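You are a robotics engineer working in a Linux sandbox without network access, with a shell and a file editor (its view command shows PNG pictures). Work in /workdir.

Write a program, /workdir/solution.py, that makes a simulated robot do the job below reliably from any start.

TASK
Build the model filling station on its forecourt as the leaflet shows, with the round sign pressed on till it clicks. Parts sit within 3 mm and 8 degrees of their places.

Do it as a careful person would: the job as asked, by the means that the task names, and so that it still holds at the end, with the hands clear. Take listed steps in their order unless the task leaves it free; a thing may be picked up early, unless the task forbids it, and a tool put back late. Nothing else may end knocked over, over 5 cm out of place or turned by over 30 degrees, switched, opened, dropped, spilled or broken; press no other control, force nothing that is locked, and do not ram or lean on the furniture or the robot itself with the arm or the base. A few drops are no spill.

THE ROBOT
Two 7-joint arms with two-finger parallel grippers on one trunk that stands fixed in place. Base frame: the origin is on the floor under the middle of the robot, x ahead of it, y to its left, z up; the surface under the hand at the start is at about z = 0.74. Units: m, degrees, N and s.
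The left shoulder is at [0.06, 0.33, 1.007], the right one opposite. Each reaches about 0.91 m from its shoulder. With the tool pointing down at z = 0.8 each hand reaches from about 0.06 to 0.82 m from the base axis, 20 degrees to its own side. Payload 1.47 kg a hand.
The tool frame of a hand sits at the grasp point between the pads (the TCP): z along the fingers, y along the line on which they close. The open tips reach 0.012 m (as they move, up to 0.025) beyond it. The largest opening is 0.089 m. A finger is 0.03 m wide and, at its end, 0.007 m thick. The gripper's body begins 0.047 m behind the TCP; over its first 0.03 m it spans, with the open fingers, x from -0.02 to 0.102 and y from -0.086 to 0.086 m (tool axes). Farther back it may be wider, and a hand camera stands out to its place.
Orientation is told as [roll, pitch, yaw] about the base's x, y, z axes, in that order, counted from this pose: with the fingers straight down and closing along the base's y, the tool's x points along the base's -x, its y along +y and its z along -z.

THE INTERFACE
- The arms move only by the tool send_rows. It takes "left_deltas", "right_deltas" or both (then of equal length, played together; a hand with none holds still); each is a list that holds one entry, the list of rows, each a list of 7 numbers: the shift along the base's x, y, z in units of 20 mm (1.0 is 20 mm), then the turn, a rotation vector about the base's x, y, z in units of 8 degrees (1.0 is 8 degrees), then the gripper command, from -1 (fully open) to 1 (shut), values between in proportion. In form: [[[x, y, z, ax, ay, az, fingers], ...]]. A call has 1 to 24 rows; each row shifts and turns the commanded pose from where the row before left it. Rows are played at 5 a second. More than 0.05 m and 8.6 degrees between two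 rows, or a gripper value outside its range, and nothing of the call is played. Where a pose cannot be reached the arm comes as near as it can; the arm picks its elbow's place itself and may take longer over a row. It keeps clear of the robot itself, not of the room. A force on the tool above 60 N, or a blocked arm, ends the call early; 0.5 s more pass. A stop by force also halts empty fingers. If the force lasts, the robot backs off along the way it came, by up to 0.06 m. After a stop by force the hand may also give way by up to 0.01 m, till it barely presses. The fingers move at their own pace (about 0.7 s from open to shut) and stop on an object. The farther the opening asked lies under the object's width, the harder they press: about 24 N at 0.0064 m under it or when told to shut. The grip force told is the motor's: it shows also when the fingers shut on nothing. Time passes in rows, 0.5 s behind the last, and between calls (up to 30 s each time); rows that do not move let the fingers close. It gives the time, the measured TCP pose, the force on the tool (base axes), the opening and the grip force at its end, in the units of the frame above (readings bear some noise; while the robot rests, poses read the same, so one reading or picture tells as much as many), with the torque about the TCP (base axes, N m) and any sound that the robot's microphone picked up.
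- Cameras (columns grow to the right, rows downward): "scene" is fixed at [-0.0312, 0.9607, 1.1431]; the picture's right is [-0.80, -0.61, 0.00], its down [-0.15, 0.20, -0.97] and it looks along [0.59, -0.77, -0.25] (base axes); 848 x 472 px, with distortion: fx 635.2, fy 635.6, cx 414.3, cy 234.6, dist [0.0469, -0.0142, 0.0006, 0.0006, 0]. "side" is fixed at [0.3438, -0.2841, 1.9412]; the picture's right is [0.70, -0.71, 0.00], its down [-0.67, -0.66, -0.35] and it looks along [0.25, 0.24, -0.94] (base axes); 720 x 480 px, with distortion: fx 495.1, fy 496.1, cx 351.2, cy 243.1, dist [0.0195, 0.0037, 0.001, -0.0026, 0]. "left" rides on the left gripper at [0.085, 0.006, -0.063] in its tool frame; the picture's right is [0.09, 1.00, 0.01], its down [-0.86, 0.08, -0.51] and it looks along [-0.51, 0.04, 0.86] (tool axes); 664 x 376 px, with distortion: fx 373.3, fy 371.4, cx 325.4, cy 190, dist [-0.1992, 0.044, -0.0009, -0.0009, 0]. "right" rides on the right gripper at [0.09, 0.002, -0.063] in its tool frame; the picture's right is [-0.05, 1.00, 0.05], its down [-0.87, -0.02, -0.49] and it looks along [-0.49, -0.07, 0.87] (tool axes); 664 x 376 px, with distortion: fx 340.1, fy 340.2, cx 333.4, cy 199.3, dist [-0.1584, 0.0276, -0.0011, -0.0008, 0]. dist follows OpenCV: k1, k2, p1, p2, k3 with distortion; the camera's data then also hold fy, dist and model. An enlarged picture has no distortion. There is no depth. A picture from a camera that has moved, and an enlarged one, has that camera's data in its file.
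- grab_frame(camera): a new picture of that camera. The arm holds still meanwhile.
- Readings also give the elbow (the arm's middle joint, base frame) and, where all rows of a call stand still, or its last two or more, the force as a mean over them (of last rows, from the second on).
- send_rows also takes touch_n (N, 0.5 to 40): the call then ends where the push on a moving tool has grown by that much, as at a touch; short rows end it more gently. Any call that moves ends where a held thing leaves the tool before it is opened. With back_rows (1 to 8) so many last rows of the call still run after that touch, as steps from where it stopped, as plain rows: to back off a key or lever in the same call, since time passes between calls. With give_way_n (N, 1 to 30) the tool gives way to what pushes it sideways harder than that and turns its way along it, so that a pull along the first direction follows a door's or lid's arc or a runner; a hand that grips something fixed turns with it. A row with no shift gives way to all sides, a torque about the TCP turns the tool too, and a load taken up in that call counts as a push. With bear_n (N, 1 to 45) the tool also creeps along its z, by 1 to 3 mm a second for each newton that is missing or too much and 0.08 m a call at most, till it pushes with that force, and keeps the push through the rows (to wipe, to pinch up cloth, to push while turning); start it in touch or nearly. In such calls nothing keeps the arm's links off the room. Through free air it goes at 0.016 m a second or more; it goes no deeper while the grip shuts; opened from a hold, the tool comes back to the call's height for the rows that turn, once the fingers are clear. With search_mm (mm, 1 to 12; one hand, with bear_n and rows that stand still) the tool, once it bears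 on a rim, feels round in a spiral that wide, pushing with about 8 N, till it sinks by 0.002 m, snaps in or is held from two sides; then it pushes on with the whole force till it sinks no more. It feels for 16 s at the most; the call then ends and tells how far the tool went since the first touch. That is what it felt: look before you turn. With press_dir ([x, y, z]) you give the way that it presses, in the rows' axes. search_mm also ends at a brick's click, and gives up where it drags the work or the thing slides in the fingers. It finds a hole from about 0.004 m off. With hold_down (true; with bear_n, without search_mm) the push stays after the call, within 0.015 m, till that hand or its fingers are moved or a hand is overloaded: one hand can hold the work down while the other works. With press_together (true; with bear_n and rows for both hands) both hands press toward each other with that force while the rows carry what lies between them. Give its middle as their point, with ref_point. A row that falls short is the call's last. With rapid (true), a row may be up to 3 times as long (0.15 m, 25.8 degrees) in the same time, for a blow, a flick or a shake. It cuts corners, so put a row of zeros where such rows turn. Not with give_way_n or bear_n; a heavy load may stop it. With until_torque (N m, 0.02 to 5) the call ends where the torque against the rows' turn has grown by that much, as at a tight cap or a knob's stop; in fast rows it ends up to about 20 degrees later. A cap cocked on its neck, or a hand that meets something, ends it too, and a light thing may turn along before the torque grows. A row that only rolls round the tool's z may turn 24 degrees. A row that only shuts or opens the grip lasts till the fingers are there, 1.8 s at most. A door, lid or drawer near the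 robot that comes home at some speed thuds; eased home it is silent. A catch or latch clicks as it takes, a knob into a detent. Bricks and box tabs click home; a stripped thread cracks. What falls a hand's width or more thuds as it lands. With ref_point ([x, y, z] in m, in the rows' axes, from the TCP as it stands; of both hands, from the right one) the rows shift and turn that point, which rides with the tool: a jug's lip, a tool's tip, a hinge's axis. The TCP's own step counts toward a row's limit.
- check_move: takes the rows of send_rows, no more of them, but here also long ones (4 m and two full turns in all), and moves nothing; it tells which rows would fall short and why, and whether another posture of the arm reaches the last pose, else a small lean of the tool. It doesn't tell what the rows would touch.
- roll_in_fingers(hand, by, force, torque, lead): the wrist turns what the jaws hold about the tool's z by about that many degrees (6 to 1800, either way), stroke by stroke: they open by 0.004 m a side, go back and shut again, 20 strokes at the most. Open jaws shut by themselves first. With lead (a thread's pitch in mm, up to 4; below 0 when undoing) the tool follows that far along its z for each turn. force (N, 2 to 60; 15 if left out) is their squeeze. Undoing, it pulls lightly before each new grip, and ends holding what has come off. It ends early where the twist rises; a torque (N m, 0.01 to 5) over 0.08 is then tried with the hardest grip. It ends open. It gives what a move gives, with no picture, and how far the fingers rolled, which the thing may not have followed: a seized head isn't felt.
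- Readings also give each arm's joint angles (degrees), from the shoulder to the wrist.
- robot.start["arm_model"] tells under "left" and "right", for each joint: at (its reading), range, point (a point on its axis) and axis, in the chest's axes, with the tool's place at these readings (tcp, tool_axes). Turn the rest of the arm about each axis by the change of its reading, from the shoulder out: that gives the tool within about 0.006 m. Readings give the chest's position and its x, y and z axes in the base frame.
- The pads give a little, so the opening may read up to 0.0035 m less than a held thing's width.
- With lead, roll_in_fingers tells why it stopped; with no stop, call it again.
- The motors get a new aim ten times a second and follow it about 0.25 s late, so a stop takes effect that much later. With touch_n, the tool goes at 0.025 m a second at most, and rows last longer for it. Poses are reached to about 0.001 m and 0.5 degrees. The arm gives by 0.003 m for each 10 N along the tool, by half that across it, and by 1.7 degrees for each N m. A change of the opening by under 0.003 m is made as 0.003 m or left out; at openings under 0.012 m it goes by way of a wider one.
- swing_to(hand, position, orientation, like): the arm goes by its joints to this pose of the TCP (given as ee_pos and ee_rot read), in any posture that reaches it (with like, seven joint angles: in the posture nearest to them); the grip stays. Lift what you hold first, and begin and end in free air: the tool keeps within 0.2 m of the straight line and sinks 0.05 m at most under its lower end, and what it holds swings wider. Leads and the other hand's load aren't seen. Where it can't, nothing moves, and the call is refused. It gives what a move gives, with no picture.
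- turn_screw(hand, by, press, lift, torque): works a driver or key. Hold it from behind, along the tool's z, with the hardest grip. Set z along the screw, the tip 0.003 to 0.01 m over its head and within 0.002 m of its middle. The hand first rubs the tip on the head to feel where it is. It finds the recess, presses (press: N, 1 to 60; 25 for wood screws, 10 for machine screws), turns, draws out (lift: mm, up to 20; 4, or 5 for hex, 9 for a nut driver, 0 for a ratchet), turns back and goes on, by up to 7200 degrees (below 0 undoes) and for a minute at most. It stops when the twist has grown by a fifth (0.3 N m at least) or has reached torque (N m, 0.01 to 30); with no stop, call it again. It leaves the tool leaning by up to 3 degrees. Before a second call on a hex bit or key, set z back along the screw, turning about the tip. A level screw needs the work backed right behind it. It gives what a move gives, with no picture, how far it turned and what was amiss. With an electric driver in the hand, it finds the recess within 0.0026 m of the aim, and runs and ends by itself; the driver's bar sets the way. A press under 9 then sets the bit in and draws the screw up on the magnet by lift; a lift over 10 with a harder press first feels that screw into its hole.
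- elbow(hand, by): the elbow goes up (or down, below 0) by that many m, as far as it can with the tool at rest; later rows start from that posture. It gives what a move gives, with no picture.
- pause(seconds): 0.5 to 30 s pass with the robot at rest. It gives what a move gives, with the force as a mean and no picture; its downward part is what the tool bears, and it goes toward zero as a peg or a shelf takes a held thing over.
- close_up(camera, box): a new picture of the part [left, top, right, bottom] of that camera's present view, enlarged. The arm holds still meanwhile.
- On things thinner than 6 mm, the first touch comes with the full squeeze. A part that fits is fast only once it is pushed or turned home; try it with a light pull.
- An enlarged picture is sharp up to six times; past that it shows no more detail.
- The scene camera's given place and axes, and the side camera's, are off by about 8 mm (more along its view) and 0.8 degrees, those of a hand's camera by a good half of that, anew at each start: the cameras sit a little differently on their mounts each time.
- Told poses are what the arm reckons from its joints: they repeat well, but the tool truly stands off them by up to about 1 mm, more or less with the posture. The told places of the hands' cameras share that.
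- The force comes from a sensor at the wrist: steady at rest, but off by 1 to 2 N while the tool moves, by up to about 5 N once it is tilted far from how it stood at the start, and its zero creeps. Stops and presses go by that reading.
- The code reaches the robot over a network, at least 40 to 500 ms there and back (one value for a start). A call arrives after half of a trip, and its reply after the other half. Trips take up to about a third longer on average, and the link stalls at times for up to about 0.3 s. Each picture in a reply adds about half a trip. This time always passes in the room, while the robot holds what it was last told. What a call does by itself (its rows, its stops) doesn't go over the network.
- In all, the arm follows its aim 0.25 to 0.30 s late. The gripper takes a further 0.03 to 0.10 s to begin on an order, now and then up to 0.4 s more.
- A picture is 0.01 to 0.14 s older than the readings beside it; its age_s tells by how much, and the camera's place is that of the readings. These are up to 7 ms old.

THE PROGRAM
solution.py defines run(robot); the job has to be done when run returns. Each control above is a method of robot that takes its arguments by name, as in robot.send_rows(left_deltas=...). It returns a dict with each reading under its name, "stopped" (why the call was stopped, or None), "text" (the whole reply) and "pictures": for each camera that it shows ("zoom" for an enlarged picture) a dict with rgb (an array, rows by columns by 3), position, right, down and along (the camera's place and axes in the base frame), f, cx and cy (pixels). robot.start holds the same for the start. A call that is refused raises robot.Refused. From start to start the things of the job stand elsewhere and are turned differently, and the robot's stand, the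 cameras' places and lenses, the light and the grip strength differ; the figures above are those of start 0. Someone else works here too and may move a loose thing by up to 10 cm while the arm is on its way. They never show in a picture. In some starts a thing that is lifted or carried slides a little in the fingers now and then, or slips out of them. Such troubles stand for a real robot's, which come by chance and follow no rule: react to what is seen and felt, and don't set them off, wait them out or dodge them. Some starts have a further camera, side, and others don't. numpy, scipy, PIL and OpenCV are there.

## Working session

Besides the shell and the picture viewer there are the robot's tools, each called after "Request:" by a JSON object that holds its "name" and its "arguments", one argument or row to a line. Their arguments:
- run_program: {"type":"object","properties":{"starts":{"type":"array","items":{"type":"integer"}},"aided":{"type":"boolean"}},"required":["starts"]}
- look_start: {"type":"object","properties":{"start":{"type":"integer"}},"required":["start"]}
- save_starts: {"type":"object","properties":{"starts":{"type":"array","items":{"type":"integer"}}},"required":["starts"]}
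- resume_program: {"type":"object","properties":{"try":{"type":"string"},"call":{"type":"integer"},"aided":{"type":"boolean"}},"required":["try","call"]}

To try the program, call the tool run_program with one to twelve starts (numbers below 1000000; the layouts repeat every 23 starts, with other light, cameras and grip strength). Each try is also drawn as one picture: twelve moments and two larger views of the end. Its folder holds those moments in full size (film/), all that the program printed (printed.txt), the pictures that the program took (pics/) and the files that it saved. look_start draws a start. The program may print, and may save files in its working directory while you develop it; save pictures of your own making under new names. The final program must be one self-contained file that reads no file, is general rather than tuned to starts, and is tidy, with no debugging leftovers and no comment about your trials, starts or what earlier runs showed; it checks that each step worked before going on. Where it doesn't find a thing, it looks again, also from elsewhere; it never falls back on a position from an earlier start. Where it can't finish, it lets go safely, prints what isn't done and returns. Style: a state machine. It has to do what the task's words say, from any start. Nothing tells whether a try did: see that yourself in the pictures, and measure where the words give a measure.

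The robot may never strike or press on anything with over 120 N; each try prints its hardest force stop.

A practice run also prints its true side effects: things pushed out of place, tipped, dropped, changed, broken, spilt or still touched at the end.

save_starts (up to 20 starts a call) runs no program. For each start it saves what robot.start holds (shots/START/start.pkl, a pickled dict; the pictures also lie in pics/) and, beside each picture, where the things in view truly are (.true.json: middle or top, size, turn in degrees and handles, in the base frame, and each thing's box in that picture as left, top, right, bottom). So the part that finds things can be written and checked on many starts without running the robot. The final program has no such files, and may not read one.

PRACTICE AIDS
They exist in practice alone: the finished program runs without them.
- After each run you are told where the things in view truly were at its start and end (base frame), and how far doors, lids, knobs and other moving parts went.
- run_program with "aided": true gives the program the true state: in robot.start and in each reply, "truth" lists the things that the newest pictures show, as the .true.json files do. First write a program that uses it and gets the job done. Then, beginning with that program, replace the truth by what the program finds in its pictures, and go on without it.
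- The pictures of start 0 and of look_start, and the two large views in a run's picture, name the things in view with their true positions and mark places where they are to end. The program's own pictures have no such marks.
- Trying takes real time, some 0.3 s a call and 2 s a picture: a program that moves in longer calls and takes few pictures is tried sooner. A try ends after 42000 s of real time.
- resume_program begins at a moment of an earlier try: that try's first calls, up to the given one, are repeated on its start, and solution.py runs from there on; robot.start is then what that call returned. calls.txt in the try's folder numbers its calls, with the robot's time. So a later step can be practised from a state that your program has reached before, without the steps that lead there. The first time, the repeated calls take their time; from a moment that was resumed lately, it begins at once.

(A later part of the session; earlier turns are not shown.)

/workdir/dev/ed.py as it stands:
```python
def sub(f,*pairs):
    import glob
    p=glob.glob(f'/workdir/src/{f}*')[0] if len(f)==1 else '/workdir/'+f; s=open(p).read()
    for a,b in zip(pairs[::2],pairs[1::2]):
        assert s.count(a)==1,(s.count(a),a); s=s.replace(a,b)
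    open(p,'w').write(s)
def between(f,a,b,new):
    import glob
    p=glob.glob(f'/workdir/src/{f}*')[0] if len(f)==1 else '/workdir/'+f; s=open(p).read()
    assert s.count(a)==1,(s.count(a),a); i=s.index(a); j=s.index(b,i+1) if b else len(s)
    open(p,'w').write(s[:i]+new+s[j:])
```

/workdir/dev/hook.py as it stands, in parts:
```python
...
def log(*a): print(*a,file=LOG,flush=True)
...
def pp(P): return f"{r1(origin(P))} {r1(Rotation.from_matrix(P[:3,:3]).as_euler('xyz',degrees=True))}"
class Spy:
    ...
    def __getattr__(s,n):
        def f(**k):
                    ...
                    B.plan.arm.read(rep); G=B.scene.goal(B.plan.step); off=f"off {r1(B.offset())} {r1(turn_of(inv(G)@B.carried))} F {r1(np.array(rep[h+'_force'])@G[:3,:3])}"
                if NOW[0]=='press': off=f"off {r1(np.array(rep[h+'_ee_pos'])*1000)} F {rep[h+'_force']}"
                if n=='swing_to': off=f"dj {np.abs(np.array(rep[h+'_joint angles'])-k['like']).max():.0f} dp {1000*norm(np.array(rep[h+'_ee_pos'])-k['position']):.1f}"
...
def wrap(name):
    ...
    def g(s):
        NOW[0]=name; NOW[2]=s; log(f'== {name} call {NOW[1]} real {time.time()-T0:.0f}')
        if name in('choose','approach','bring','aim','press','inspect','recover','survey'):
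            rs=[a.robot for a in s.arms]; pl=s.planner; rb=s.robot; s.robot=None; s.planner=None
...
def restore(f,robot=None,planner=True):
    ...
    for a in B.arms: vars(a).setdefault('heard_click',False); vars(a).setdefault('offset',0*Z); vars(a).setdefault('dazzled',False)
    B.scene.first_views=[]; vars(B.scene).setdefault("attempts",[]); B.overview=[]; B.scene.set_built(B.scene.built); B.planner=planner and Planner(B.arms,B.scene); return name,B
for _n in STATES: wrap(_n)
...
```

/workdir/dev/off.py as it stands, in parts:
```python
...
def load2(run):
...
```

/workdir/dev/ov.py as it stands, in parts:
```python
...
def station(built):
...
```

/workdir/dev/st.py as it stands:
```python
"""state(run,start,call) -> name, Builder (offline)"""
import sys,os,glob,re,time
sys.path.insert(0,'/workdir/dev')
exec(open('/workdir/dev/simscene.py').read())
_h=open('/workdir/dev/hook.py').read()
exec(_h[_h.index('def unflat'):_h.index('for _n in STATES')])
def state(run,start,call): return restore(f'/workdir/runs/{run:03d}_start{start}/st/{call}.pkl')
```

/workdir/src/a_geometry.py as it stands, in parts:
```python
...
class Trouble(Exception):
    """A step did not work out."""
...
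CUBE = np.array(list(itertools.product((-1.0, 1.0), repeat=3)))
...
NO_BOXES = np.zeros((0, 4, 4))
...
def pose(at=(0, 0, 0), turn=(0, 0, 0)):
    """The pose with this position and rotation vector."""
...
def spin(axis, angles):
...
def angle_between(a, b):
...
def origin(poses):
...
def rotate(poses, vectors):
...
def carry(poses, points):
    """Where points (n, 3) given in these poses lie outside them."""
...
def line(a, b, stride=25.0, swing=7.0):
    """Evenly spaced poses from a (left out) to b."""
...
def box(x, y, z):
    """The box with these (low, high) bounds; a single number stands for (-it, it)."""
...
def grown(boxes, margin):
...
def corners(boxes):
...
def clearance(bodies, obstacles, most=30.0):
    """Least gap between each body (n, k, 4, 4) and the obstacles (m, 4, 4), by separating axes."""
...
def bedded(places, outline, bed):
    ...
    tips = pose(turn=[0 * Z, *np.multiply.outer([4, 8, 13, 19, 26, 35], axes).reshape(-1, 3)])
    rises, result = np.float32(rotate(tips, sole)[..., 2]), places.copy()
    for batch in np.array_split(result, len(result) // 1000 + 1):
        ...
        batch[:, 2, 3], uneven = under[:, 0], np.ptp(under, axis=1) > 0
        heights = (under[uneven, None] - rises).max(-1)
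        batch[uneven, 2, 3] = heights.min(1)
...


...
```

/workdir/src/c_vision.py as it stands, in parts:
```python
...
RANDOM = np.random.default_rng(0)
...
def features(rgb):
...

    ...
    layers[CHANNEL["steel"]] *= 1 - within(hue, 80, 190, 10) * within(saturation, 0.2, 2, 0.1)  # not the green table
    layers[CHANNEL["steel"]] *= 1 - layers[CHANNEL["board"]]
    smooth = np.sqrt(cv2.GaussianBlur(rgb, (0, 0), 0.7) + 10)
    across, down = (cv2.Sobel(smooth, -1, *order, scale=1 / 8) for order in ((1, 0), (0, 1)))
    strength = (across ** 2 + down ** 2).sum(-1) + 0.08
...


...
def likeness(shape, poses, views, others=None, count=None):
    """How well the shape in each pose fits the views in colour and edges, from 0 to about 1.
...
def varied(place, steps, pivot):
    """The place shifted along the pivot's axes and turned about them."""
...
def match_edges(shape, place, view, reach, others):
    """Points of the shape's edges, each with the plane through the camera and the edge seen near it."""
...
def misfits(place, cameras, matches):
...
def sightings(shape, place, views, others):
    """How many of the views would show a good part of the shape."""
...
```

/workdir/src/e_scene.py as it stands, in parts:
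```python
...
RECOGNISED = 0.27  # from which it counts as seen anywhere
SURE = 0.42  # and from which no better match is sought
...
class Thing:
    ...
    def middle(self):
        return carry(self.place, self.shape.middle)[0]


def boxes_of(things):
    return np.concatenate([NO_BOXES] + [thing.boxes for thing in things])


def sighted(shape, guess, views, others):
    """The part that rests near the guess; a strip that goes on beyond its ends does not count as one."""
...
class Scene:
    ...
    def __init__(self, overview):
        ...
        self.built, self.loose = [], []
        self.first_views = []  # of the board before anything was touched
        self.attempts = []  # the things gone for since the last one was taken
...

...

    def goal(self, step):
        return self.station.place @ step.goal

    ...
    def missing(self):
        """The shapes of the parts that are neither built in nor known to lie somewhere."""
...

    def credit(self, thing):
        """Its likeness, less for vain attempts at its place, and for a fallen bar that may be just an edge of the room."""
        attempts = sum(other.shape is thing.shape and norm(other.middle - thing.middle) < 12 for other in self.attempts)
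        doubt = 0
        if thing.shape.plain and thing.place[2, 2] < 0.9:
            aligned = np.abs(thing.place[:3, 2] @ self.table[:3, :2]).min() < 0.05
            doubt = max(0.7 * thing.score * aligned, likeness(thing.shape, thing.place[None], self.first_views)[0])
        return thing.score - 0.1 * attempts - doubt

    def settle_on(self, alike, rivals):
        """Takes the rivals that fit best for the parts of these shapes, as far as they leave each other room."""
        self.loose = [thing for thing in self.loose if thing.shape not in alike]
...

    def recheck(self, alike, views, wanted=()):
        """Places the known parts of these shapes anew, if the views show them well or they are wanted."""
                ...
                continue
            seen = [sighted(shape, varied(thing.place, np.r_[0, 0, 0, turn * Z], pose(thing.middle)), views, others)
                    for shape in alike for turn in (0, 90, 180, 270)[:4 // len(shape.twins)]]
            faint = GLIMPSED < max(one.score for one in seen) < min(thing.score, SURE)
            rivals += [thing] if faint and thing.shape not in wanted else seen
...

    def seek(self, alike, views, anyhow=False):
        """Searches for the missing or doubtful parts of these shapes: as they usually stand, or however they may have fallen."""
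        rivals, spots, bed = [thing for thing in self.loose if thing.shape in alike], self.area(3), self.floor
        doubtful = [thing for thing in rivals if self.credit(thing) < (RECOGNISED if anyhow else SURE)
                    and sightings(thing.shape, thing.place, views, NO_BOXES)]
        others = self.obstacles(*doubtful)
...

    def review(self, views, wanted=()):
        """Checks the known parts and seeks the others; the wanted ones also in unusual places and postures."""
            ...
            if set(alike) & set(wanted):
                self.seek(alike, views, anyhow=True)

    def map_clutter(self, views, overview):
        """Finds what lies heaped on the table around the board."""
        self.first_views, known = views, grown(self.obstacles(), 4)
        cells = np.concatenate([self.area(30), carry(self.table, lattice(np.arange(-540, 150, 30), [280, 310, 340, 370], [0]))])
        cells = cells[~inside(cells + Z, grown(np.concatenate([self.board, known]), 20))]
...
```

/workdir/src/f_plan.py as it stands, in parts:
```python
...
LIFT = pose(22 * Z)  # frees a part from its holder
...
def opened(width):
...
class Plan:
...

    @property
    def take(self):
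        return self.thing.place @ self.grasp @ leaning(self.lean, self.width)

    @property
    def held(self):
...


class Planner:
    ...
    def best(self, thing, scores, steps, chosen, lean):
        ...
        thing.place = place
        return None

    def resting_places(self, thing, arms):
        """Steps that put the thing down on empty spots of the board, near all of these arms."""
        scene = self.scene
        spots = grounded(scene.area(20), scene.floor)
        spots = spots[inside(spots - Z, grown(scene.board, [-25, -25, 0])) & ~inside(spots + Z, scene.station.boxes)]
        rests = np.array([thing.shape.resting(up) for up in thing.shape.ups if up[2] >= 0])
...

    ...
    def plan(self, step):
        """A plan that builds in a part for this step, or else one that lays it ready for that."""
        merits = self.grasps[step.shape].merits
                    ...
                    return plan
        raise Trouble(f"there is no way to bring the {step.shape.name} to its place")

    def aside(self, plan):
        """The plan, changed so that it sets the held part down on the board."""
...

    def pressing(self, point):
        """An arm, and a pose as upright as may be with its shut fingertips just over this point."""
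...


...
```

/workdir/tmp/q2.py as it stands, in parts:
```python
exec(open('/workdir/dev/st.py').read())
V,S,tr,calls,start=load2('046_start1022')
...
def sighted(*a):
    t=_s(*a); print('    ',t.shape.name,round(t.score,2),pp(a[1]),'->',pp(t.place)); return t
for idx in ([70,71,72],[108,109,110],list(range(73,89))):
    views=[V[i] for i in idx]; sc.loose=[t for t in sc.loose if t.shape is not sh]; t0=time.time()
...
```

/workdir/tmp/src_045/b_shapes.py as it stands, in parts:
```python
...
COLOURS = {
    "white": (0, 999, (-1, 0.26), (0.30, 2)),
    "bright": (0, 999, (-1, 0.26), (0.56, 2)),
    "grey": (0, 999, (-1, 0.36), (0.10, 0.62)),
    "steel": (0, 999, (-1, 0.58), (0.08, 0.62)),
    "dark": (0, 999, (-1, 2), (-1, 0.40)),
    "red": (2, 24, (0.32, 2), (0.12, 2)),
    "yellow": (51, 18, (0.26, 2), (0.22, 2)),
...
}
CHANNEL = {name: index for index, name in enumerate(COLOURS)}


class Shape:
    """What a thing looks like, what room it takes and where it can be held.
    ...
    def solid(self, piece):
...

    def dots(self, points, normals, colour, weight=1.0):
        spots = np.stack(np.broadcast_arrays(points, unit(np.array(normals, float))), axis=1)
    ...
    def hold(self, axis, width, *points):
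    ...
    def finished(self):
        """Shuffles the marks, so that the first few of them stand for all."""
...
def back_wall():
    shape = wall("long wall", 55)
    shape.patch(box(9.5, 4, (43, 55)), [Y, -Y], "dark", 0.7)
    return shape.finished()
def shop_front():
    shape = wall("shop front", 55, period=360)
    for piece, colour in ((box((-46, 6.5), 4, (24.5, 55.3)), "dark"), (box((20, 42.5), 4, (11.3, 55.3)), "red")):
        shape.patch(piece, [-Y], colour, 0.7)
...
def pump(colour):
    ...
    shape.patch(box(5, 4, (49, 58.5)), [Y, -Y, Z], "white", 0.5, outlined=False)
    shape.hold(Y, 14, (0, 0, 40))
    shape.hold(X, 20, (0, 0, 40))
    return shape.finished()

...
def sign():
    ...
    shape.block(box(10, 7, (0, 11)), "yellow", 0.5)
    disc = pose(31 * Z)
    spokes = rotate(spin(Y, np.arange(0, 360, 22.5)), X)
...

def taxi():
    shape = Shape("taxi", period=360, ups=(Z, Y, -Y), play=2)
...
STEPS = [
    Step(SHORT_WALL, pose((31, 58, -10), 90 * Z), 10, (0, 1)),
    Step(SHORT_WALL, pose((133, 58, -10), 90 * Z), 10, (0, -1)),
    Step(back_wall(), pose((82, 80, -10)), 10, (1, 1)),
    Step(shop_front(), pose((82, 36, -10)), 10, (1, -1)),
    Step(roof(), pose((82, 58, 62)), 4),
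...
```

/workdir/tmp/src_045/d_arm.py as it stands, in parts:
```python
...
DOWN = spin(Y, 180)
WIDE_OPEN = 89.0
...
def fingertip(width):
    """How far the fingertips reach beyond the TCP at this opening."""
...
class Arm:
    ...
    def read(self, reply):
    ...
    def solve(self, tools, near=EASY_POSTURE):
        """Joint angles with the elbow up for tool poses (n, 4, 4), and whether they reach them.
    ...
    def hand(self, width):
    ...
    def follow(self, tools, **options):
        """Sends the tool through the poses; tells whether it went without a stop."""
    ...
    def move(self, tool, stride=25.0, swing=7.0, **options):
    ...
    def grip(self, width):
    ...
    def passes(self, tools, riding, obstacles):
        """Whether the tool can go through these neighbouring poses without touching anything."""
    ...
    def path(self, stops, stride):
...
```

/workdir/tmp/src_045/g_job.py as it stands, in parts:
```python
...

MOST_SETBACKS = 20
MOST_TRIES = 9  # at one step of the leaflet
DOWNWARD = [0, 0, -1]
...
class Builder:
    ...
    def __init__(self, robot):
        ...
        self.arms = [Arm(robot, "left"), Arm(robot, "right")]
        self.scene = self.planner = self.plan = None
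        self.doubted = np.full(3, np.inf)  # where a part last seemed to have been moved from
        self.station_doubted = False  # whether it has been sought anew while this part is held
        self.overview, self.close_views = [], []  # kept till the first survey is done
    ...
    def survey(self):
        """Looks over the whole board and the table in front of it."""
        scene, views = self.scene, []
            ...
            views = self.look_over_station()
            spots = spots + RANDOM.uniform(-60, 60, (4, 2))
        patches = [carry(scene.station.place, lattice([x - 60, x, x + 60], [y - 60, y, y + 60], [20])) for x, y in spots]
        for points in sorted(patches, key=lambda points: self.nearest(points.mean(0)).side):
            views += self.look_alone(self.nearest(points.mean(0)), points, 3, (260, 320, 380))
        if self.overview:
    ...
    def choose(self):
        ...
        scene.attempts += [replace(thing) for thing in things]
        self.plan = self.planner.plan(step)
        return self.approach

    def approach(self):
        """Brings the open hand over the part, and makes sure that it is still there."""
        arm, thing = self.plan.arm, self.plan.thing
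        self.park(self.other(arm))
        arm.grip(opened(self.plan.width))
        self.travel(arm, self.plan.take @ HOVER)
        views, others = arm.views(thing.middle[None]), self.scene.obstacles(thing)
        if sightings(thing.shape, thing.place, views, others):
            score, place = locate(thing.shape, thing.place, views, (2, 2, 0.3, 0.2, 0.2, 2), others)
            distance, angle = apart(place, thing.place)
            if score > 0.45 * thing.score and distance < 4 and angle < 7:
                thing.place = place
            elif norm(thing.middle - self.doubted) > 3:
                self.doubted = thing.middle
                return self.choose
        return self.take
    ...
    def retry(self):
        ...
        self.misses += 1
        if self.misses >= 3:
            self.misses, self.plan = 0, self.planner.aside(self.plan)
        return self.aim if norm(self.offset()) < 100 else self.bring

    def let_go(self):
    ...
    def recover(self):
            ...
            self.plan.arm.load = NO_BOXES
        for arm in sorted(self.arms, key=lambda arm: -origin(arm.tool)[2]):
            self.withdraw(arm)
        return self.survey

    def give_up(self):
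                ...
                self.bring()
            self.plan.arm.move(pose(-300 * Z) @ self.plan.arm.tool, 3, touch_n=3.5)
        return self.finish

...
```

View /workdir/tmp/m.png

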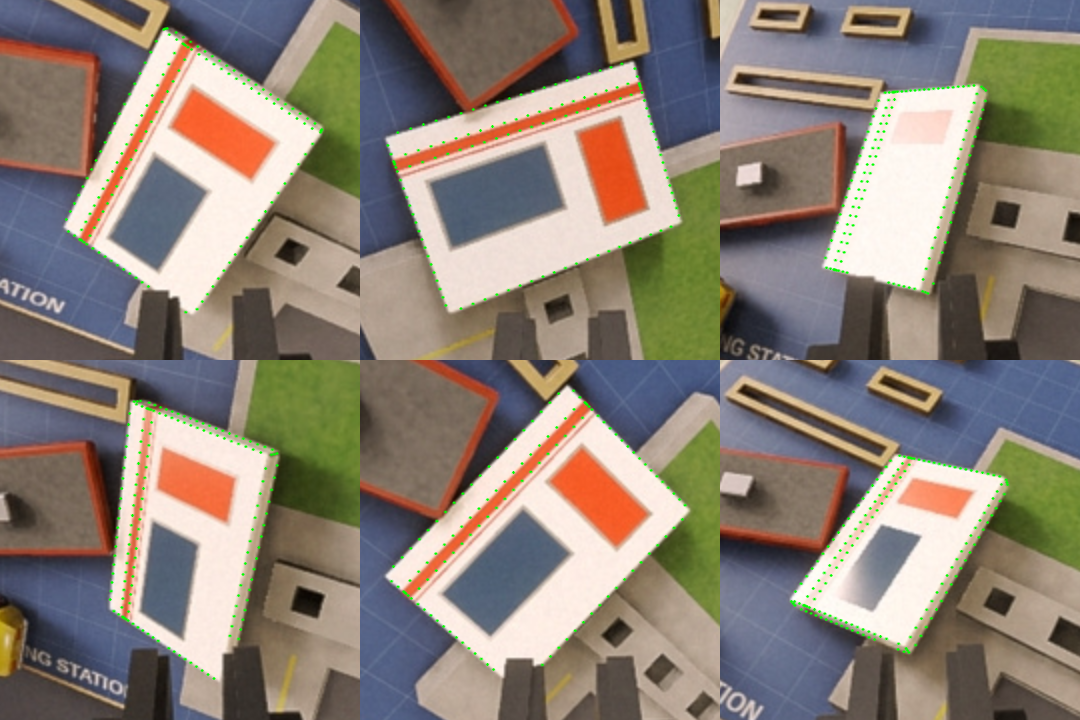

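```bash
cd /workdir && export OMP_NUM_THREADS=1 && cat > tmp/ed3.py <<'E'
import sys; sys.path.insert(0,'/workdir/dev')
from ed import *
sub('a','''    rises, result = np.float32(rotate(tips, sole)[..., 2]), places.copy()''','''    rises, result = np.float32(sole @ tips[:, 2, :3].T), places.copy()''',
'''        heights = (under[uneven, None] - rises).max(-1)''','''        heights = (under[uneven, :, None] - rises).max(1)''')
sub('b','''    "red": (2, 24''','''    "glass": (210, 30, (0.2, 2), (-1, 0.7)),
    "red": (2, 24''','''[Y, -Y], "dark", 0.7)''','''[Y, -Y], "glass", 0.7)''','''(24.5, 55.3)), "dark")''','''(24.5, 55.3)), "glass")''',
'''    def dots(self, points''','''    def circle(self, centre, radius, side, rim=True):
        """Outlines a disc that faces this side, or a ring drawn on one."""
        ring = [centre + radius * SPOKES, side + 0 * SPOKES, SPOKES if rim else side + 0 * SPOKES, np.cross(SPOKES, Y)]
        self.edges = np.concatenate([self.edges] + int(1 + radius / 15) * [np.stack(ring, axis=1)])

    def dots(self, points''',
'''CHANNEL = {name: index for index, name in enumerate(COLOURS)}
''','''CHANNEL = {name: index for index, name in enumerate(COLOURS)}
SPOKES = rotate(spin(Y, np.arange(0, 360, 22.5)), X)
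''')
between('b','    disc = pose(31 * Z)','def taxi()','''    centre = 31 * Z
    for angle in (0, 45, 90, 135):
        shape.solid(pose(centre, angle * Y) @ box(21, 5.15, 8.7))
    shape.dots(centre + 22 * SPOKES, SPOKES, "yellow")
    for side in (Y, -Y):
        face = centre + 5.15 * side
        shape.dots(face + 18.5 * SPOKES, side, "red")
        shape.dots(face + 14.5 * SPOKES[np.abs(SPOKES[:, 2]) > 0.6], side, "white", 0.5)
        shape.circle(face, 22, side)
        shape.circle(face, 17, side, rim=False)
    shape.hold(Y, 10.3, (0, 0, 36))
    for spoke in SPOKES[[0, 1, 2, -1, -2]]:
        shape.hold(spoke, 44, centre)
    return shape.finished()


''')
sub('c','''    layers[CHANNEL["steel"]] *= 1 - layers[CHANNEL["board"]]
''','''    layers[CHANNEL["steel"]] *= 1 - layers[CHANNEL["board"]]
    layers[CHANNEL["glass"]] = np.maximum(layers[CHANNEL["glass"]], layers[CHANNEL["dark"]])
''')
sub('e','''            seen = [sighted(shape, varied(thing.place, np.r_[0, 0, 0, turn * Z], pose(thing.middle)), views, others)
                    for shape in alike for turn in (0, 90, 180, 270)[:4 // len(shape.twins)]]
''','''            seen = [sighted(shape, place, views, others) for shape in alike for place in thing.mix_ups(shape)]
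''','''        return carry(self.place, self.shape.middle)[0]
''','''        return carry(self.place, self.shape.middle)[0]

    def mix_ups(self, shape):
        """Places of this shape that may have been taken for it: turned about its own axis, or about the upright."""
        turns = np.outer([0, 90, 180, 270], np.eye(6)[5])
        places = [*varied(self.place, turns[:4 // len(shape.twins)], self.place)]
        return places + [*varied(self.place, turns[1:], pose(self.middle))] * bool(abs(self.place[2, 2]) < 0.7)
''')
E
python3 tmp/ed3.py; sed -i 's/,list(range(73,89))//' tmp/q2.py; python3 tmp/q2.py; python3 dev/ov.py 44:1012 3 0.8 76 77 78 84 85 86 87 88 89; sed -n '/PLAN red/,/PLAN column/p' runs/044_start1012/log.txt | grep -E "picture|locate (red|green)|reconcile|^==" | cut -c1-120 | head -60
```

```text
['shop front']
     shop front 0.52 [611.9 120.4 783.1] [ 109.     0.  -178.1] -> [606.7 119.  784.3] [ 109.2   -0.2 -178.6]
     shop front 0.26 [603.9 178.  770. ] [82.   0.   1.9] -> [604.8 179.2 768.7] [76.7  2.5  0.3]
     shop front 0.24 [569.1  27.8 771.4] [  0.    0.  -94.3] -> [569.7  29.7 772.1] [ -0.2  -0.4 -94.2]
     shop front 0.18 [756.4 -82.7 892.1] [180.  -35.  175.7] -> [757.  -73.3 890.4] [-161.2  -32.4  171.6]
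     shop front 0.21 [588.5 -64.5 775.4] [ 90.    0.  -88.1] -> [588.6 -64.  773.6] [ 89.7  -2.2 -86.5]
[70, 71, 72] 13.69007158279419 [(np.float64(0.52), '[606.7 119.  784.3] [ 109.2   -0.2 -178.6]', array([606., 155., 772.]))]
     shop front 0.81 [605.9 120.2 783.1] [-109.     0.     1.9] -> [606.2 119.3 784.2] [-109.2   -0.     1.5]
     shop front 0.49 [611.9 120.4 783.1] [ 109.     0.  -178.1] -> [606.6 119.2 784.3] [ 109.2   -0.4 -178.5]
     shop front 0.18 [742.8 -98.6 898.9] [148.8  16.7 -81.8] -> [744.5 -95.4 899. ] [146.5  17.5 -81.2]
     shop front 0.22 [591.8 -83.9 775.4] [90.   0.  -5.6] -> [592.4 -84.3 775.1] [90.   1.  -4.4]
     shop front 0.09 [591.8 -76.9 775.4] [ 90.    0.  -84.4] -> [589.1 -79.4 776.7] [ 89.6  -3.7 -88.3]
[108, 109, 110] 15.437341928482056 [(np.float64(0.81), '[606.2 119.3 784.2] [-109.2   -0.     1.5]', array([605., 155., 772.]))]
(905, 1594, 3)
== approach call 286 real 982
   picture 69 right
   locate red pump [69] 0.28 [0.1, -0.2, -0.0] [0.0, 0.1, -0.3]
== choose call 289 real 988
   picture 70 right
   picture 71 right
   picture 72 right
== approach call 296 real 1001
   picture 73 right
   locate red pump [73] 0.73 [-0.0, -0.3, 0.1] [-0.1, -0.1, -0.2]
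== take call 299 real 1008
== bring call 306 real 1020
== aim call 311 real 1037
   picture 74 right
   picture 75 left
   locate red pump [74, 75] 0.59 [0.2, 0.7, 0.2] [0.6, 1.4, -0.1]
   locate red pump [74, 75] 0.55 [-0.7, 0.6, 0.4] [0.7, -0.5, 0.2]
   reconcile [0.0, 0.0, -0.0] [0.0, 0.0, -0.0] [-0.0, 0.0, 0.0] [0.0, 0.0, -0.0]
== lean_in call 314 real 1044
== missed call 320 real 1075
== retry call 322 real 1080
== aim call 322 real 1080
   picture 76 right
   picture 77 left
   locate red pump [76, 77] 0.46 [-0.8, -1.3, -0.2] [-1.0, -1.7, 0.0]
   locate red pump [76, 77] 0.46 [-0.8, -1.3, -0.2] [-1.0, -1.8, 0.0]
   reconcile [0.0, 0.0, 0.0] [0.0, 0.0, -0.0] [-0.0, -0.0, 0.0] [-0.1, -0.0, -0.0]
== lean_in call 325 real 1085
== seat call 331 real 1106
== let_go call 332 real 1110
== check call 334 real 1115
   picture 78 right
   picture 79 left
   locate red pump [78, 79] 0.84 [0.2, -0.2, -0.0] [-0.2, 0.2, -0.2]
   locate red pump [78, 79] 0.82 [0.2, -1.1, 1.5] [-0.1, 0.4, -0.3]
== choose call 336 real 1117
   picture 80 right
   picture 81 right
   picture 82 right
== approach call 343 real 1132
   picture 83 right
   locate green pump [83] 0.48 [0.3, -0.2, 0.1] [0.1, -0.0, 0.9]
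== take call 346 real 1137
== bring call 354 real 1150
== aim call 356 real 1163
   picture 84 right
   picture 85 left
   locate green pump [84, 85] 0.36 [0.7, 0.6, -0.8] [1.0, -0.9, 0.1]
   locate green pump [84, 85] 0.45 [4.2, 0.6, -1.1] [0.7, -8.1, -0.1]
   locate green pump [84, 85] 0.18 [5.5, 1.3, 0.9] [0.2, -17.7, -0.8]
   locate green pump [84, 85] 0.18 [5.2, 0.7, 1.9] [-0.4, -34.5, 1.2]
   locate green pump [84, 85] 0.44 [4.4, 0.6, 0.1] [0.9, 35.2, 0.6]
   locate green pump [84, 85] 0.44 [4.2, 0.6, 0.4] [0.8, 20.4, 0.3]
   locate green pump [84, 85] 0.44 [4.2, 0.6, -1.0] [0.7, 6.7, 0.1]
   locate green pump [84, 85] 0.43 [4.2, 0.6, -1.2] [0.7, -8.0, -0.1]
   locate green pump [84, 85] 0.43 [4.2, 0.5, -1.2] [0.6, -22.9, -0.3]
   locate green pump [84, 85] 0.39 [3.5, -0.1, -1.2] [-0.9, -36.6, 0.4]
   locate green pump [84, 85] 0.23 [-8.9, 0.3, 1.8] [-0.0, -21.6, -0.2]
   locate green pump [84, 85] 0.39 [0.7, 0.4, -0.8] [0.9, -61.0, -0.7]
   locate green pump [84, 85] 0.28 [-20.0, 0.1, 15.9] [-0.1, 3.6, 0.2]
```

View /workdir/tmp/m.png

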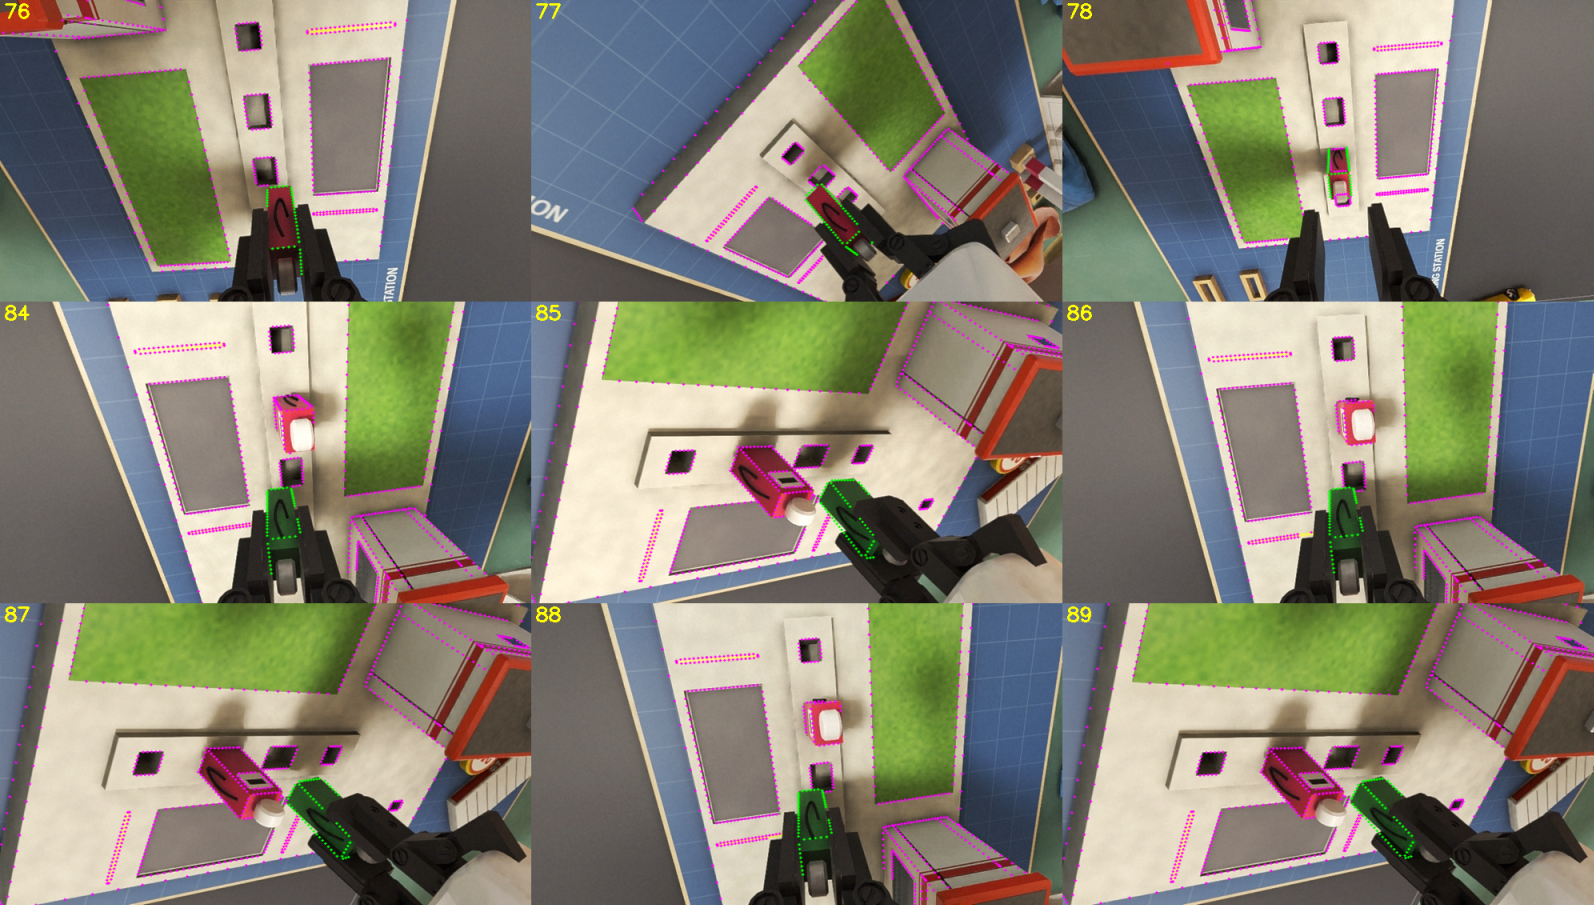

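```bash
cd /workdir && export OMP_NUM_THREADS=1 && cat > tmp/q4.py <<'E'
exec(open('/workdir/dev/st.py').read())
obs=[]
for run in ('044_start1012','045_start1017','045_start1018','046_start1026','045_start1020'):
    V,S,tr,calls,start=load2(run)
    for c in calls:
        if 'pump' in c[1] and c[0] in('approach','check') and c[8]>.55 and c[5][0]<2.5:
            for k,t in c[4]:
                v=copy.copy(V[k]); v.told=t; obs.append((v,c[9],c[6]))
print(len(obs))
def globe(r,z,h):
    s=Shape('g'); s.solid(box(10,7,(0,46)))
    for side in (Y,-Y): s.circle(z*Z+h*side,r,side)
    s.edges=s.edges[s.edges[:,0,2]>z-.8*r]
    return s
def cost(p):
    s=globe(*p); e=[];n=0
    for v,P,o in obs:
        m=match_edges(s,P,v,1.2,o); d=misfits(P,[v.camera],[m]); e+=list(np.exp(-(d/.35)**2))
    return sum(e)
R=[(cost(p),p) for p in itertools.product((6,6.5,7,7.5),(52,52.5,53,53.5),(3.5,4,4.5))]
print(sorted(R)[::-1][:8])
E
python3 tmp/q4.py
```

```text
19
[(np.float64(189.8902265355133), (6, 52, 4)), (np.float64(166.99780259366383), (6.5, 53, 4)), (np.float64(166.66635195145096), (6, 52.5, 4)), (np.float64(163.25884246418025), (6.5, 53.5, 4)), (np.float64(159.4725046535101), (6.5, 52.5, 4)), (np.float64(157.980167757704), (6, 53, 4)), (np.float64(152.28992635171207), (7, 53.5, 4)), (np.float64(149.7506173295122), (6.5, 52, 4))]
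```

```bash
cd /workdir && export OMP_NUM_THREADS=1 && cat > tmp/ed3.py <<'E'
import sys; sys.path.insert(0,'/workdir/dev')
from ed import *
sub('b','''    shape.hold(Y, 14, (0, 0, 40))
    shape.hold(X, 20, (0, 0, 40))
''','''    for side in (Y, -Y):
        shape.circle(52.3 * Z + 4 * side, 6.2, side)
    shape.hold(Y, 14, (0, 0, 40), (0, 0, 8))
    shape.hold(X, 20, (0, 0, 40), (0, 0, 8))
''')
sub('f','''    def pressing(self, point):''','''    def dragging(self, thing):
        """An arm, a pose of its shut fingertips on top of the thing, and a shift that draws it into the open."""
        obstacles = self.obstacles(thing)
        barriers = obstacles[carry(obstacles, CUBE)[..., 2].max(1) > corners(thing.boxes)[:, 2].min() + 2.5]
        shifts = np.multiply.outer(np.arange(0, 71, 10), rotate(spin(Z, np.arange(0, 360, 15)), X))
        moved = pose(shifts).reshape(-1, 1, 4, 4) @ thing.boxes
        low, high = (clearance(pose(lift * Z) @ moved, barriers, 45.0).reshape(len(shifts), -1) for lift in (0, 50))
        merit = low.clip(max=25) + high - 0.15 * norm(shifts, axis=-1) + RANDOM.normal(0, 2, low.shape)
        merit[np.minimum.accumulate(low) < min(low[0, 0], 0) - 2] = -np.inf
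        marks, upward = carry(thing.place, thing.shape.spots[:, 0]), rotate(thing.place, thing.shape.spots[:, 1])[:, 2] > 0.7
        marks = np.array(sorted(marks[upward], key=lambda mark: norm(mark - thing.middle) + RANDOM.normal(0, 3))[:25])
        tips = [0 * Z, *np.multiply.outer([12, 25, 40, 55, 70], shifts[1, ::2] / 10).reshape(-1, 3)]
        turns = (pose(turn=tips)[:, None] @ spin(Z, np.arange(0, 360, 30)) @ DOWN).reshape(-1, 4, 4)
        lowest = fingertip(0) * Z - np.sign(turns[:, 2, :3].round(2)) * [14, 6, 0]
        tools = (pose(marks)[:, None] @ turns @ pose(-lowest)).reshape(-1, 4, 4)
        cost = (norm(marks - thing.middle, axis=1)[:, None] + angle_between(turns[:, :3, 2], -Z) / 2).ravel()
        obstacles = np.concatenate([obstacles, self.scene.floor])
        gaps = clearance(tools[:, None] @ self.arms[0].hand(0), obstacles, 10.0)
        tools = tools[gaps > 2][np.argsort((cost - 2 * gaps)[gaps > 2])[:60]]
        for shift in shifts[2:].reshape(-1, 3)[np.argsort(-merit[2:], axis=None)[:np.isfinite(merit[2:]).sum()][:8]]:
            for tool, arm in itertools.product(tools, self.arms):
                course = np.concatenate([line(LIFT @ tool, tool, 12), line(tool, pose(shift) @ tool, 12)])
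                if arm.passes(course, arm.hand(0), obstacles) and arm.route(LIFT @ tool, arm.hand(0), obstacles, arm.home):
                    return arm, tool, shift
        raise Trouble(f"there is no way to get at the {thing.shape.name}")

    def pressing(self, point):''',
'''        raise Trouble(f"there is no way to bring the {step.shape.name} to its place")''','''        return None''',
'''"""A plan that builds in a part for this step, or else one that lays it ready for that."""''','''"""A plan that builds in a part for this step, or else one that lays it ready for that, or None."""''')
sub('g','''        self.plan = self.planner.plan(step)
        return self.approach
''','''        self.plan = self.planner.plan(step)
        return self.approach if self.plan else self.drag

    def drag(self):
        """Draws a part that cannot be gripped where it lies into the open, with the shut fingertips."""
        thing = next(thing for thing in self.scene.loose if thing.shape is self.scene.due.shape)
        arm, tool, shift = self.planner.dragging(thing)
        self.park(self.other(arm))
        arm.grip(0)
        self.travel(arm, LIFT @ tool)
        arm.move(pose(-4 * Z) @ tool, 1.5, touch_n=2.5)
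        if abs(origin(arm.tool)[2] - origin(tool)[2]) > 3.5:
            raise Trouble(f"the {thing.shape.name} is not under the fingers")
        arm.follow(line(arm.tool, pose(shift) @ arm.tool, 3), bear_n=3, give_way_n=5, press_dir=DOWNWARD)
        thing.place = pose((origin(arm.tool) - origin(tool)) * [1, 1, 0]) @ thing.place
        arm.move(LIFT @ arm.tool, 4, touch_n=6)
        return self.choose
''','''        scene = self.scene
        step = next((step for step in STEPS if step not in scene.built), None)
''','''        scene, step = self.scene, self.scene.due
''','MOST_SETBACKS = 20','MOST_SETBACKS = 30','MOST_TRIES = 9','MOST_TRIES = 14')
sub('e','''    def goal(self, step):''','''    @property
    def due(self):
        return next((step for step in STEPS if step not in self.built), None)

    def goal(self, step):''')
E
python3 tmp/ed3.py; cat > tmp/q5.py <<'E'
exec(open('/workdir/dev/st.py').read())
name,B=restore('/workdir/runs/046_start1024/st/439.pkl'); sc=B.scene
t=[t for t in sc.loose if t.shape.name=='green pump'][0]
for i in range(3):
    t0=time.time(); p=B.planner.plan(sc.due); print(time.time()-t0,p and (p.arm.side,p.width,pp(p.grasp),p.lean,p.step in STEPS))
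    t0=time.time(); arm,tool,shift=B.planner.dragging(t); print(time.time()-t0,arm.side,pp(inv(sc.station.place)@tool),rotate(inv(sc.station.place),shift).round(),carry(inv(sc.station.place),t.middle))
E
python3 tmp/q5.py
```

```text
10.319032192230225 None
1.3035318851470947 left [57.5 -1.  38.2] [-180.     0.   -92.1] [ 48. -51.   0.] [[54.47779449  7.98072522  7.21060565]]
10.110885620117188 None
1.3417301177978516 left [57.5 -1.  38.2] [-180.     0.   -92.1] [ 41. -44.   0.] [[54.47779449  7.98072522  7.21060565]]
10.346904039382935 None
1.3587491512298584 left [57.5 -1.  38.2] [-180.     0.   -92.1] [ 48. -51.   0.] [[54.47779449  7.98072522  7.21060565]]
```

```bash
cd /workdir && export OMP_NUM_THREADS=1 && cat > tmp/ed3.py <<'E'
import sys; sys.path.insert(0,'/workdir/dev')
from ed import *
between('e','    def credit(self, thing):','    def settle_on(','''    def credit(self, thing):
        """Its likeness, less for vain attempts at its place, and as far as the room itself looks like it there."""
        def among(things):
            return sum(other.shape is thing.shape and norm(other.middle - thing.middle) < 12 for other in things)

        doubt = 0 if among(self.first_things) else likeness(thing.shape, thing.place[None], self.first_views)[0]
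        if thing.shape.plain and thing.place[2, 2] < 0.9 and np.abs(thing.place[:3, 2] @ self.table[:3, :2]).min() < 0.05:
            doubt = max(doubt, 0.7 * thing.score)  # a bar that lies along the edges of the board may just be one of them
        return thing.score - 0.1 * among(self.attempts) - doubt

''')
sub('e','''        self.first_views = []  # of the board before anything was touched''','''        self.first_views, self.first_things = [], []  # of the board before anything was touched''',
'''        self.first_views, known = views, grown(self.obstacles(), 4)
''','''        self.first_views, self.first_things = views, [replace(thing) for thing in self.loose]
        known = grown(self.obstacles(), 4)
''','''        doubtful = [thing for thing in rivals if self.credit(thing) < (RECOGNISED if anyhow else SURE)
                    and sightings(thing.shape, thing.place, views, NO_BOXES)]''','''        doubtful = [thing for thing in rivals
                    if self.credit(thing) < SURE and sightings(thing.shape, thing.place, views, NO_BOXES)]''',
'''                self.seek(alike, views, anyhow=True)
''','''                known = set(self.loose)
                self.seek(alike, views, anyhow=True)
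                if set(self.loose) - known:
                    self.recheck(alike, views, wanted)
''')
sub('g','''        """Looks over the whole board and the table in front of it."""''','''        """Looks over the whole board and the table in front of it, or around the place of a mishap."""''',
'''            spots = spots + RANDOM.uniform(-60, 60, (4, 2))
''','''            spots = spots + RANDOM.uniform(-60, 60, (4, 2))
        if self.mishap is not None:
            spots = carry(inv(scene.station.place), self.mishap)[:, :2]
''','''        self.scene = self.planner = self.plan = None
''','''        self.scene = self.planner = self.plan = None
        self.mishap = None  # where the working hand was at the last setback
''','''        scene, step = self.scene, self.scene.due
''','''        scene, step, self.plan = self.scene, self.scene.due, None
''','''        for arm in sorted(self.arms, key=lambda arm: -origin(arm.tool)[2]):
            self.withdraw(arm)
        return self.survey
''','''        self.mishap, self.plan = self.plan and origin(self.plan.arm.tool), None
        for arm in sorted(self.arms, key=lambda arm: -origin(arm.tool)[2]):
            self.withdraw(arm)
        return self.survey
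''','''        if self.misses >= 3:
            self.misses, self.plan = 0, self.planner.aside(self.plan)
        return self.aim if norm(self.offset()) < 100 else self.bring
''','''        if self.misses >= 6:
            return self.set_down
        if self.misses >= 3:
            self.plan = self.planner.aside(self.plan)
        return self.aim if norm(self.offset()) < 100 else self.bring

    def set_down(self):
        """Lowers the held part by feel and leaves it there."""
        arm = self.plan.arm
        arm.move(pose(-300 * Z) @ arm.tool, 3, touch_n=3.5)
        arm.grip(opened(arm.width))
        arm.load = NO_BOXES
        return self.recover
''','''            self.plan.arm.move(pose(-300 * Z) @ self.plan.arm.tool, 3, touch_n=3.5)
''','''            self.set_down()
''')
sub('dev/hook.py',"B.scene.first_views=[];","B.scene.first_views=[]; vars(B.scene).setdefault('first_things',[]); vars(B).setdefault('mishap',None);",
"if name in('choose','approach','bring','aim','press','inspect','recover','survey'):","if name in('choose','approach','bring','aim','press','inspect','recover','survey','drag'):",
"if NOW[0]=='press':","if NOW[0] in('press','drag'):")
E
python3 tmp/ed3.py; sed -n '/def survey/,/def approach/p' src/g_job.py; grep -A8 "held thing left" runs/046_start1025/log.txt | head -12;  grep -B12 "^!!.*held thing left" runs/046_start1025/log.txt | cut -c1-120 | head -40
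```

```text
    def survey(self):
        """Looks over the whole board and the table in front of it, or around the place of a mishap."""
        scene, views = self.scene, []
        spots = [(-265, 100), (-265, -120), (265, 100), (265, -120)]
        if self.setbacks:
            views = self.look_over_station()
            spots = spots + RANDOM.uniform(-60, 60, (4, 2))
        if self.mishap is not None:
            spots = carry(inv(scene.station.place), self.mishap)[:, :2]
        patches = [carry(scene.station.place, lattice([x - 60, x, x + 60], [y - 60, y, y + 60], [20])) for x, y in spots]
        for points in sorted(patches, key=lambda points: self.nearest(points.mean(0)).side):
            views += self.look_alone(self.nearest(points.mean(0)), points, 3, (260, 320, 380))
        if self.overview:
            self.agree(self.close_views + views)
            scene.set_around(self.overview + views)
        scene.review(views)
        for alike in KINDS:
            scene.recheck(alike, views)
        if self.setbacks and scene.missing():
            scene.review(views, scene.missing())
        if self.overview:
            scene.map_clutter(views, self.overview + self.close_views)
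            self.overview, self.close_views = [], []
        return self.choose

    # ---- one step of the leaflet

    def choose(self):
        """Has a close look at the next part and its neighbours, and plans how to take it."""
        scene, step, self.plan = self.scene, self.scene.due, None
        if any(done.clicks for done in scene.built) and not self.clicked and self.presses < 2:
            return self.press
        if step is None:
            return self.inspect
        self.tries[step] += 1
        if self.tries[step] > MOST_TRIES:
            return self.give_up
        for looked in (False, True):
            things = [thing for thing in scene.loose if thing.shape is step.shape]
            if not things:
                raise Trouble(f"the {step.shape.name} is not to be seen")
            if not looked:
                points = carry(things[0].place, step.shape.spots[:30, 0] + step.shape.spots[:30, 1])
                scene.review(self.look_alone(self.nearest(things[0].middle), points, 3, (210, 260, 320, 400)), [step.shape])
        scene.attempts += [replace(thing) for thing in things]
        self.plan = self.planner.plan(step)
        return self.approach if self.plan else self.drag

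    def drag(self):
        """Draws a part that cannot be gripped where it lies into the open, with the shut fingertips."""
        thing = next(thing for thing in self.scene.loose if thing.shape is self.scene.due.shape)
        arm, tool, shift = self.planner.dragging(thing)
        self.park(self.other(arm))
        arm.grip(0)
        self.travel(arm, LIFT @ tool)
        arm.move(pose(-4 * Z) @ tool, 1.5, touch_n=2.5)
        if abs(origin(arm.tool)[2] - origin(tool)[2]) > 3.5:
            raise Trouble(f"the {thing.shape.name} is not under the fingers")
        arm.follow(line(arm.tool, pose(shift) @ arm.tool, 3), bear_n=3, give_way_n=5, press_dir=DOWNWARD)
        thing.place = pose((origin(arm.tool) - origin(tool)) * [1, 1, 0]) @ thing.place
        arm.move(LIFT @ arm.tool, 4, touch_n=6)
        return self.choose

    def approach(self):
   #216 t394.9 swing_to l 0  dj 1 dp 3.8 w 0.0 stopped (left hand): the held thing left the tool; the commanded pose is now the measured one 
!! Trouble('stopped (left hand): the held thing left the tool; the commanded pose is now the measured one')
== recover call 216 real 727
   #217 t395.7 send_rows l 1  off [25.4, -111.8, 114.6] [4.3, 1.3, -0.2] F [-0.2, 0.3, -0.3] w 0.0  
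   #218 t396.9 send_rows l 1  F [0.4, 0.2, -0.3] w 10.0  
   #219 t399.6 swing_to l 0  dj 0 dp 0.8 w 10.0  
   #220 t401.9 swing_to l 0  dj 1 dp 0.3 w 10.0  
== survey call 220 real 733
   #221 t404.0 swing_to l 0  dj 2 dp 0.3 w 10.0  
   picture 54 left
--
   #479 t879.2 swing_to l 0  dj 6 dp 18.3 w 0.0 stopped (left hand): the held thing left the tool; the commanded pose is now the measured one 
   #208 t382.8 swing_to l 0  dj 1 dp 0.6 w 18.1  
   picture 53 left
   locate shop front [53] 0.53 [0.1, 0.4, 0.2] [-0.0, 0.0, 0.1]
== take call 209 real 712
   #210 t384.0 send_rows l 1  F [0.4, 0.6, -0.1] w 18.1  
   #211 t387.6 send_rows l 15 {'touch_n': 4} F [0.5, 0.5, -0.1] w 18.1  
   #212 t388.5 send_rows l 1  F [0.5, 0.4, -0.5] w 18.1  
   #213 t389.5 send_rows l 1  F [0.0, 0.2, -0.6] w 8.1  
   #214 t391.3 send_rows l 6  F [0.6, -0.2, -1.3] w 8.1  
== bring call 214 real 721
   #215 t393.4 swing_to l 0  dj 0 dp 0.5 w 8.1  
   #216 t394.9 swing_to l 0  dj 1 dp 3.8 w 0.0 stopped (left hand): the held thing left the tool; the commanded pose is 
!! Trouble('stopped (left hand): the held thing left the tool; the commanded pose is now the measured one')
--
   picture 120 left
   locate red pump [120] 0.70 [-0.0, -0.1, -0.0] [-0.0, 0.2, 0.2]
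== take call 471 real 1454
   #472 t865.5 send_rows l 1  F [0.5, 0.7, -0.2] w 23.5  
   #473 t869.2 send_rows l 15 {'touch_n': 4} F [0.2, 0.7, -0.3] w 23.5  
   #474 t870.0 send_rows l 1  F [0.4, 0.5, -0.1] w 23.5  
   #475 t871.1 send_rows l 1  F [0.3, 0.5, -0.3] w 14.0  
   #476 t872.9 send_rows l 6  F [0.4, 0.5, -0.5] w 14.0  
== bring call 476 real 1464
   #477 t876.1 send_rows l 8  F [0.4, 0.5, -0.5] w 14.0  
   #478 t877.7 swing_to l 0  dj 0 dp 0.4 w 14.0  
   #479 t879.2 swing_to l 0  dj 6 dp 18.3 w 0.0 stopped (left hand): the held thing left the tool; the commanded pose is
!! Trouble('stopped (left hand): the held thing left the tool; the commanded pose is now the measured one')
--
   #700 t1279.5 swing_to l 0  dj 1 dp 0.9 w 64.0  
   picture 176 left
   locate canopy [176] 0.78 [-0.6, 0.2, -0.1] [0.0, -0.1, 0.0]
== take call 701 real 2043
   #702 t1281.4 send_rows l 1  F [0.4, 0.0, -0.7] w 64.0  
   #703 t1285.1 send_rows l 15 {'touch_n': 4} F [0.6, 0.4, -0.9] w 64.0  
   #704 t1285.9 send_rows l 1  F [0.4, 0.5, -0.9] w 64.0  
   #705 t1286.8 send_rows l 1  F [0.5, 0.5, -1.0] w 64.0  
   #706 t1288.4 send_rows l 1  F [0.4, 0.7, -1.0] w 54.0  
   #707 t1290.2 send_rows l 6  F [0.6, 0.2, -2.1] w 54.0  
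== bring call 707 real 2054
   #708 t1292.5 send_rows l 4  F [1.0, 0.2, -0.6] w 0.0 stopped in row 4 (left hand): the held thing left the tool; the 
```

```bash
cd /workdir && export OMP_NUM_THREADS=1 && cat > tmp/ed3.py <<'E'
import sys; sys.path.insert(0,'/workdir/dev')
from ed import *
sub('g','''        self.mishap, self.plan = self.plan and origin(self.plan.arm.tool), None
''','''        self.mishap = self.plan and (self.plan.thing.middle + origin(self.plan.arm.tool)) / 2
        self.plan = None
''','''  # where the working hand was at the last setback''','''  # about where the last setback happened, if it was with a part''',
'''            scene.review(views, scene.missing())
''','''            scene.review(views, scene.missing())
        if self.mishap is not None and scene.missing():
            self.mishap = None
            return self.survey
''')
sub('f','''        merit = low.clip(max=25) + high - 0.15 * norm(shifts, axis=-1) + RANDOM.normal(0, 2, low.shape)
        merit[np.minimum.accumulate(low) < min(low[0, 0], 0) - 2] = -np.inf
''','''        far = np.min([norm(thing.middle + shifts - arm.shoulder, axis=-1) for arm in self.arms], axis=0).clip(700)
        merit = low.clip(max=25) + high - 0.15 * norm(shifts, axis=-1) - 0.3 * far + RANDOM.normal(0, 2, low.shape)
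        merit[np.minimum.accumulate(low) < np.clip(low[0, 0], -3, 0) - 2] = -np.inf
''')
E
python3 tmp/ed3.py; cat > dev/x_drop.py <<'E'

# practice bench: lets the part go on its way, to exercise the recovery
_tr=Builder.travel; DR=dict(plan=None,rng=None)
def _travel(s,arm,goal):
    if DR['rng'] is None: DR['rng']=np.random.default_rng(int(abs(s.scene.station.place[0,3])*1000))
    if len(arm.load) and s.plan is not DR['plan'] and s.tries.get(s.plan.step,9)==1 and s.misses==0:
        DR['plan']=s.plan; rng=DR['rng']
        if rng.random()<DROP:
            out,across,back=arm.route(goal,arm.riding,s.surroundings(arm),peril=s.scene.peril)
            j0=arm.solve(out[-1:],arm.joints)[0][0]
            T=np.concatenate([out,arm.path(np.array([j0,*across]),20)[0],back]); k=int(rng.integers(1,len(T)))
            arm.follow(T[:k]); log('   DROP',s.plan.thing.shape.name,k,len(T),pp(inv(s.scene.station.place)@s.carried))
            arm.command=1-2*(arm.width+5)/WIDE_OPEN; arm.follow(np.concatenate([T,T[-1:],T[-1:]])[k:k+3]); arm.command=1.0
            raise Trouble('dropped '+s.plan.thing.shape.name)
    _tr(s,arm,goal)
Builder.travel=_travel; DROP=0.7
E
python3 dev/build.py "resume=/workdir/runs/046_start1024/st/390.pkl" "stop=len(s.scene.built)>=7 or s.setbacks>4"
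```

```text
2315 lines
```

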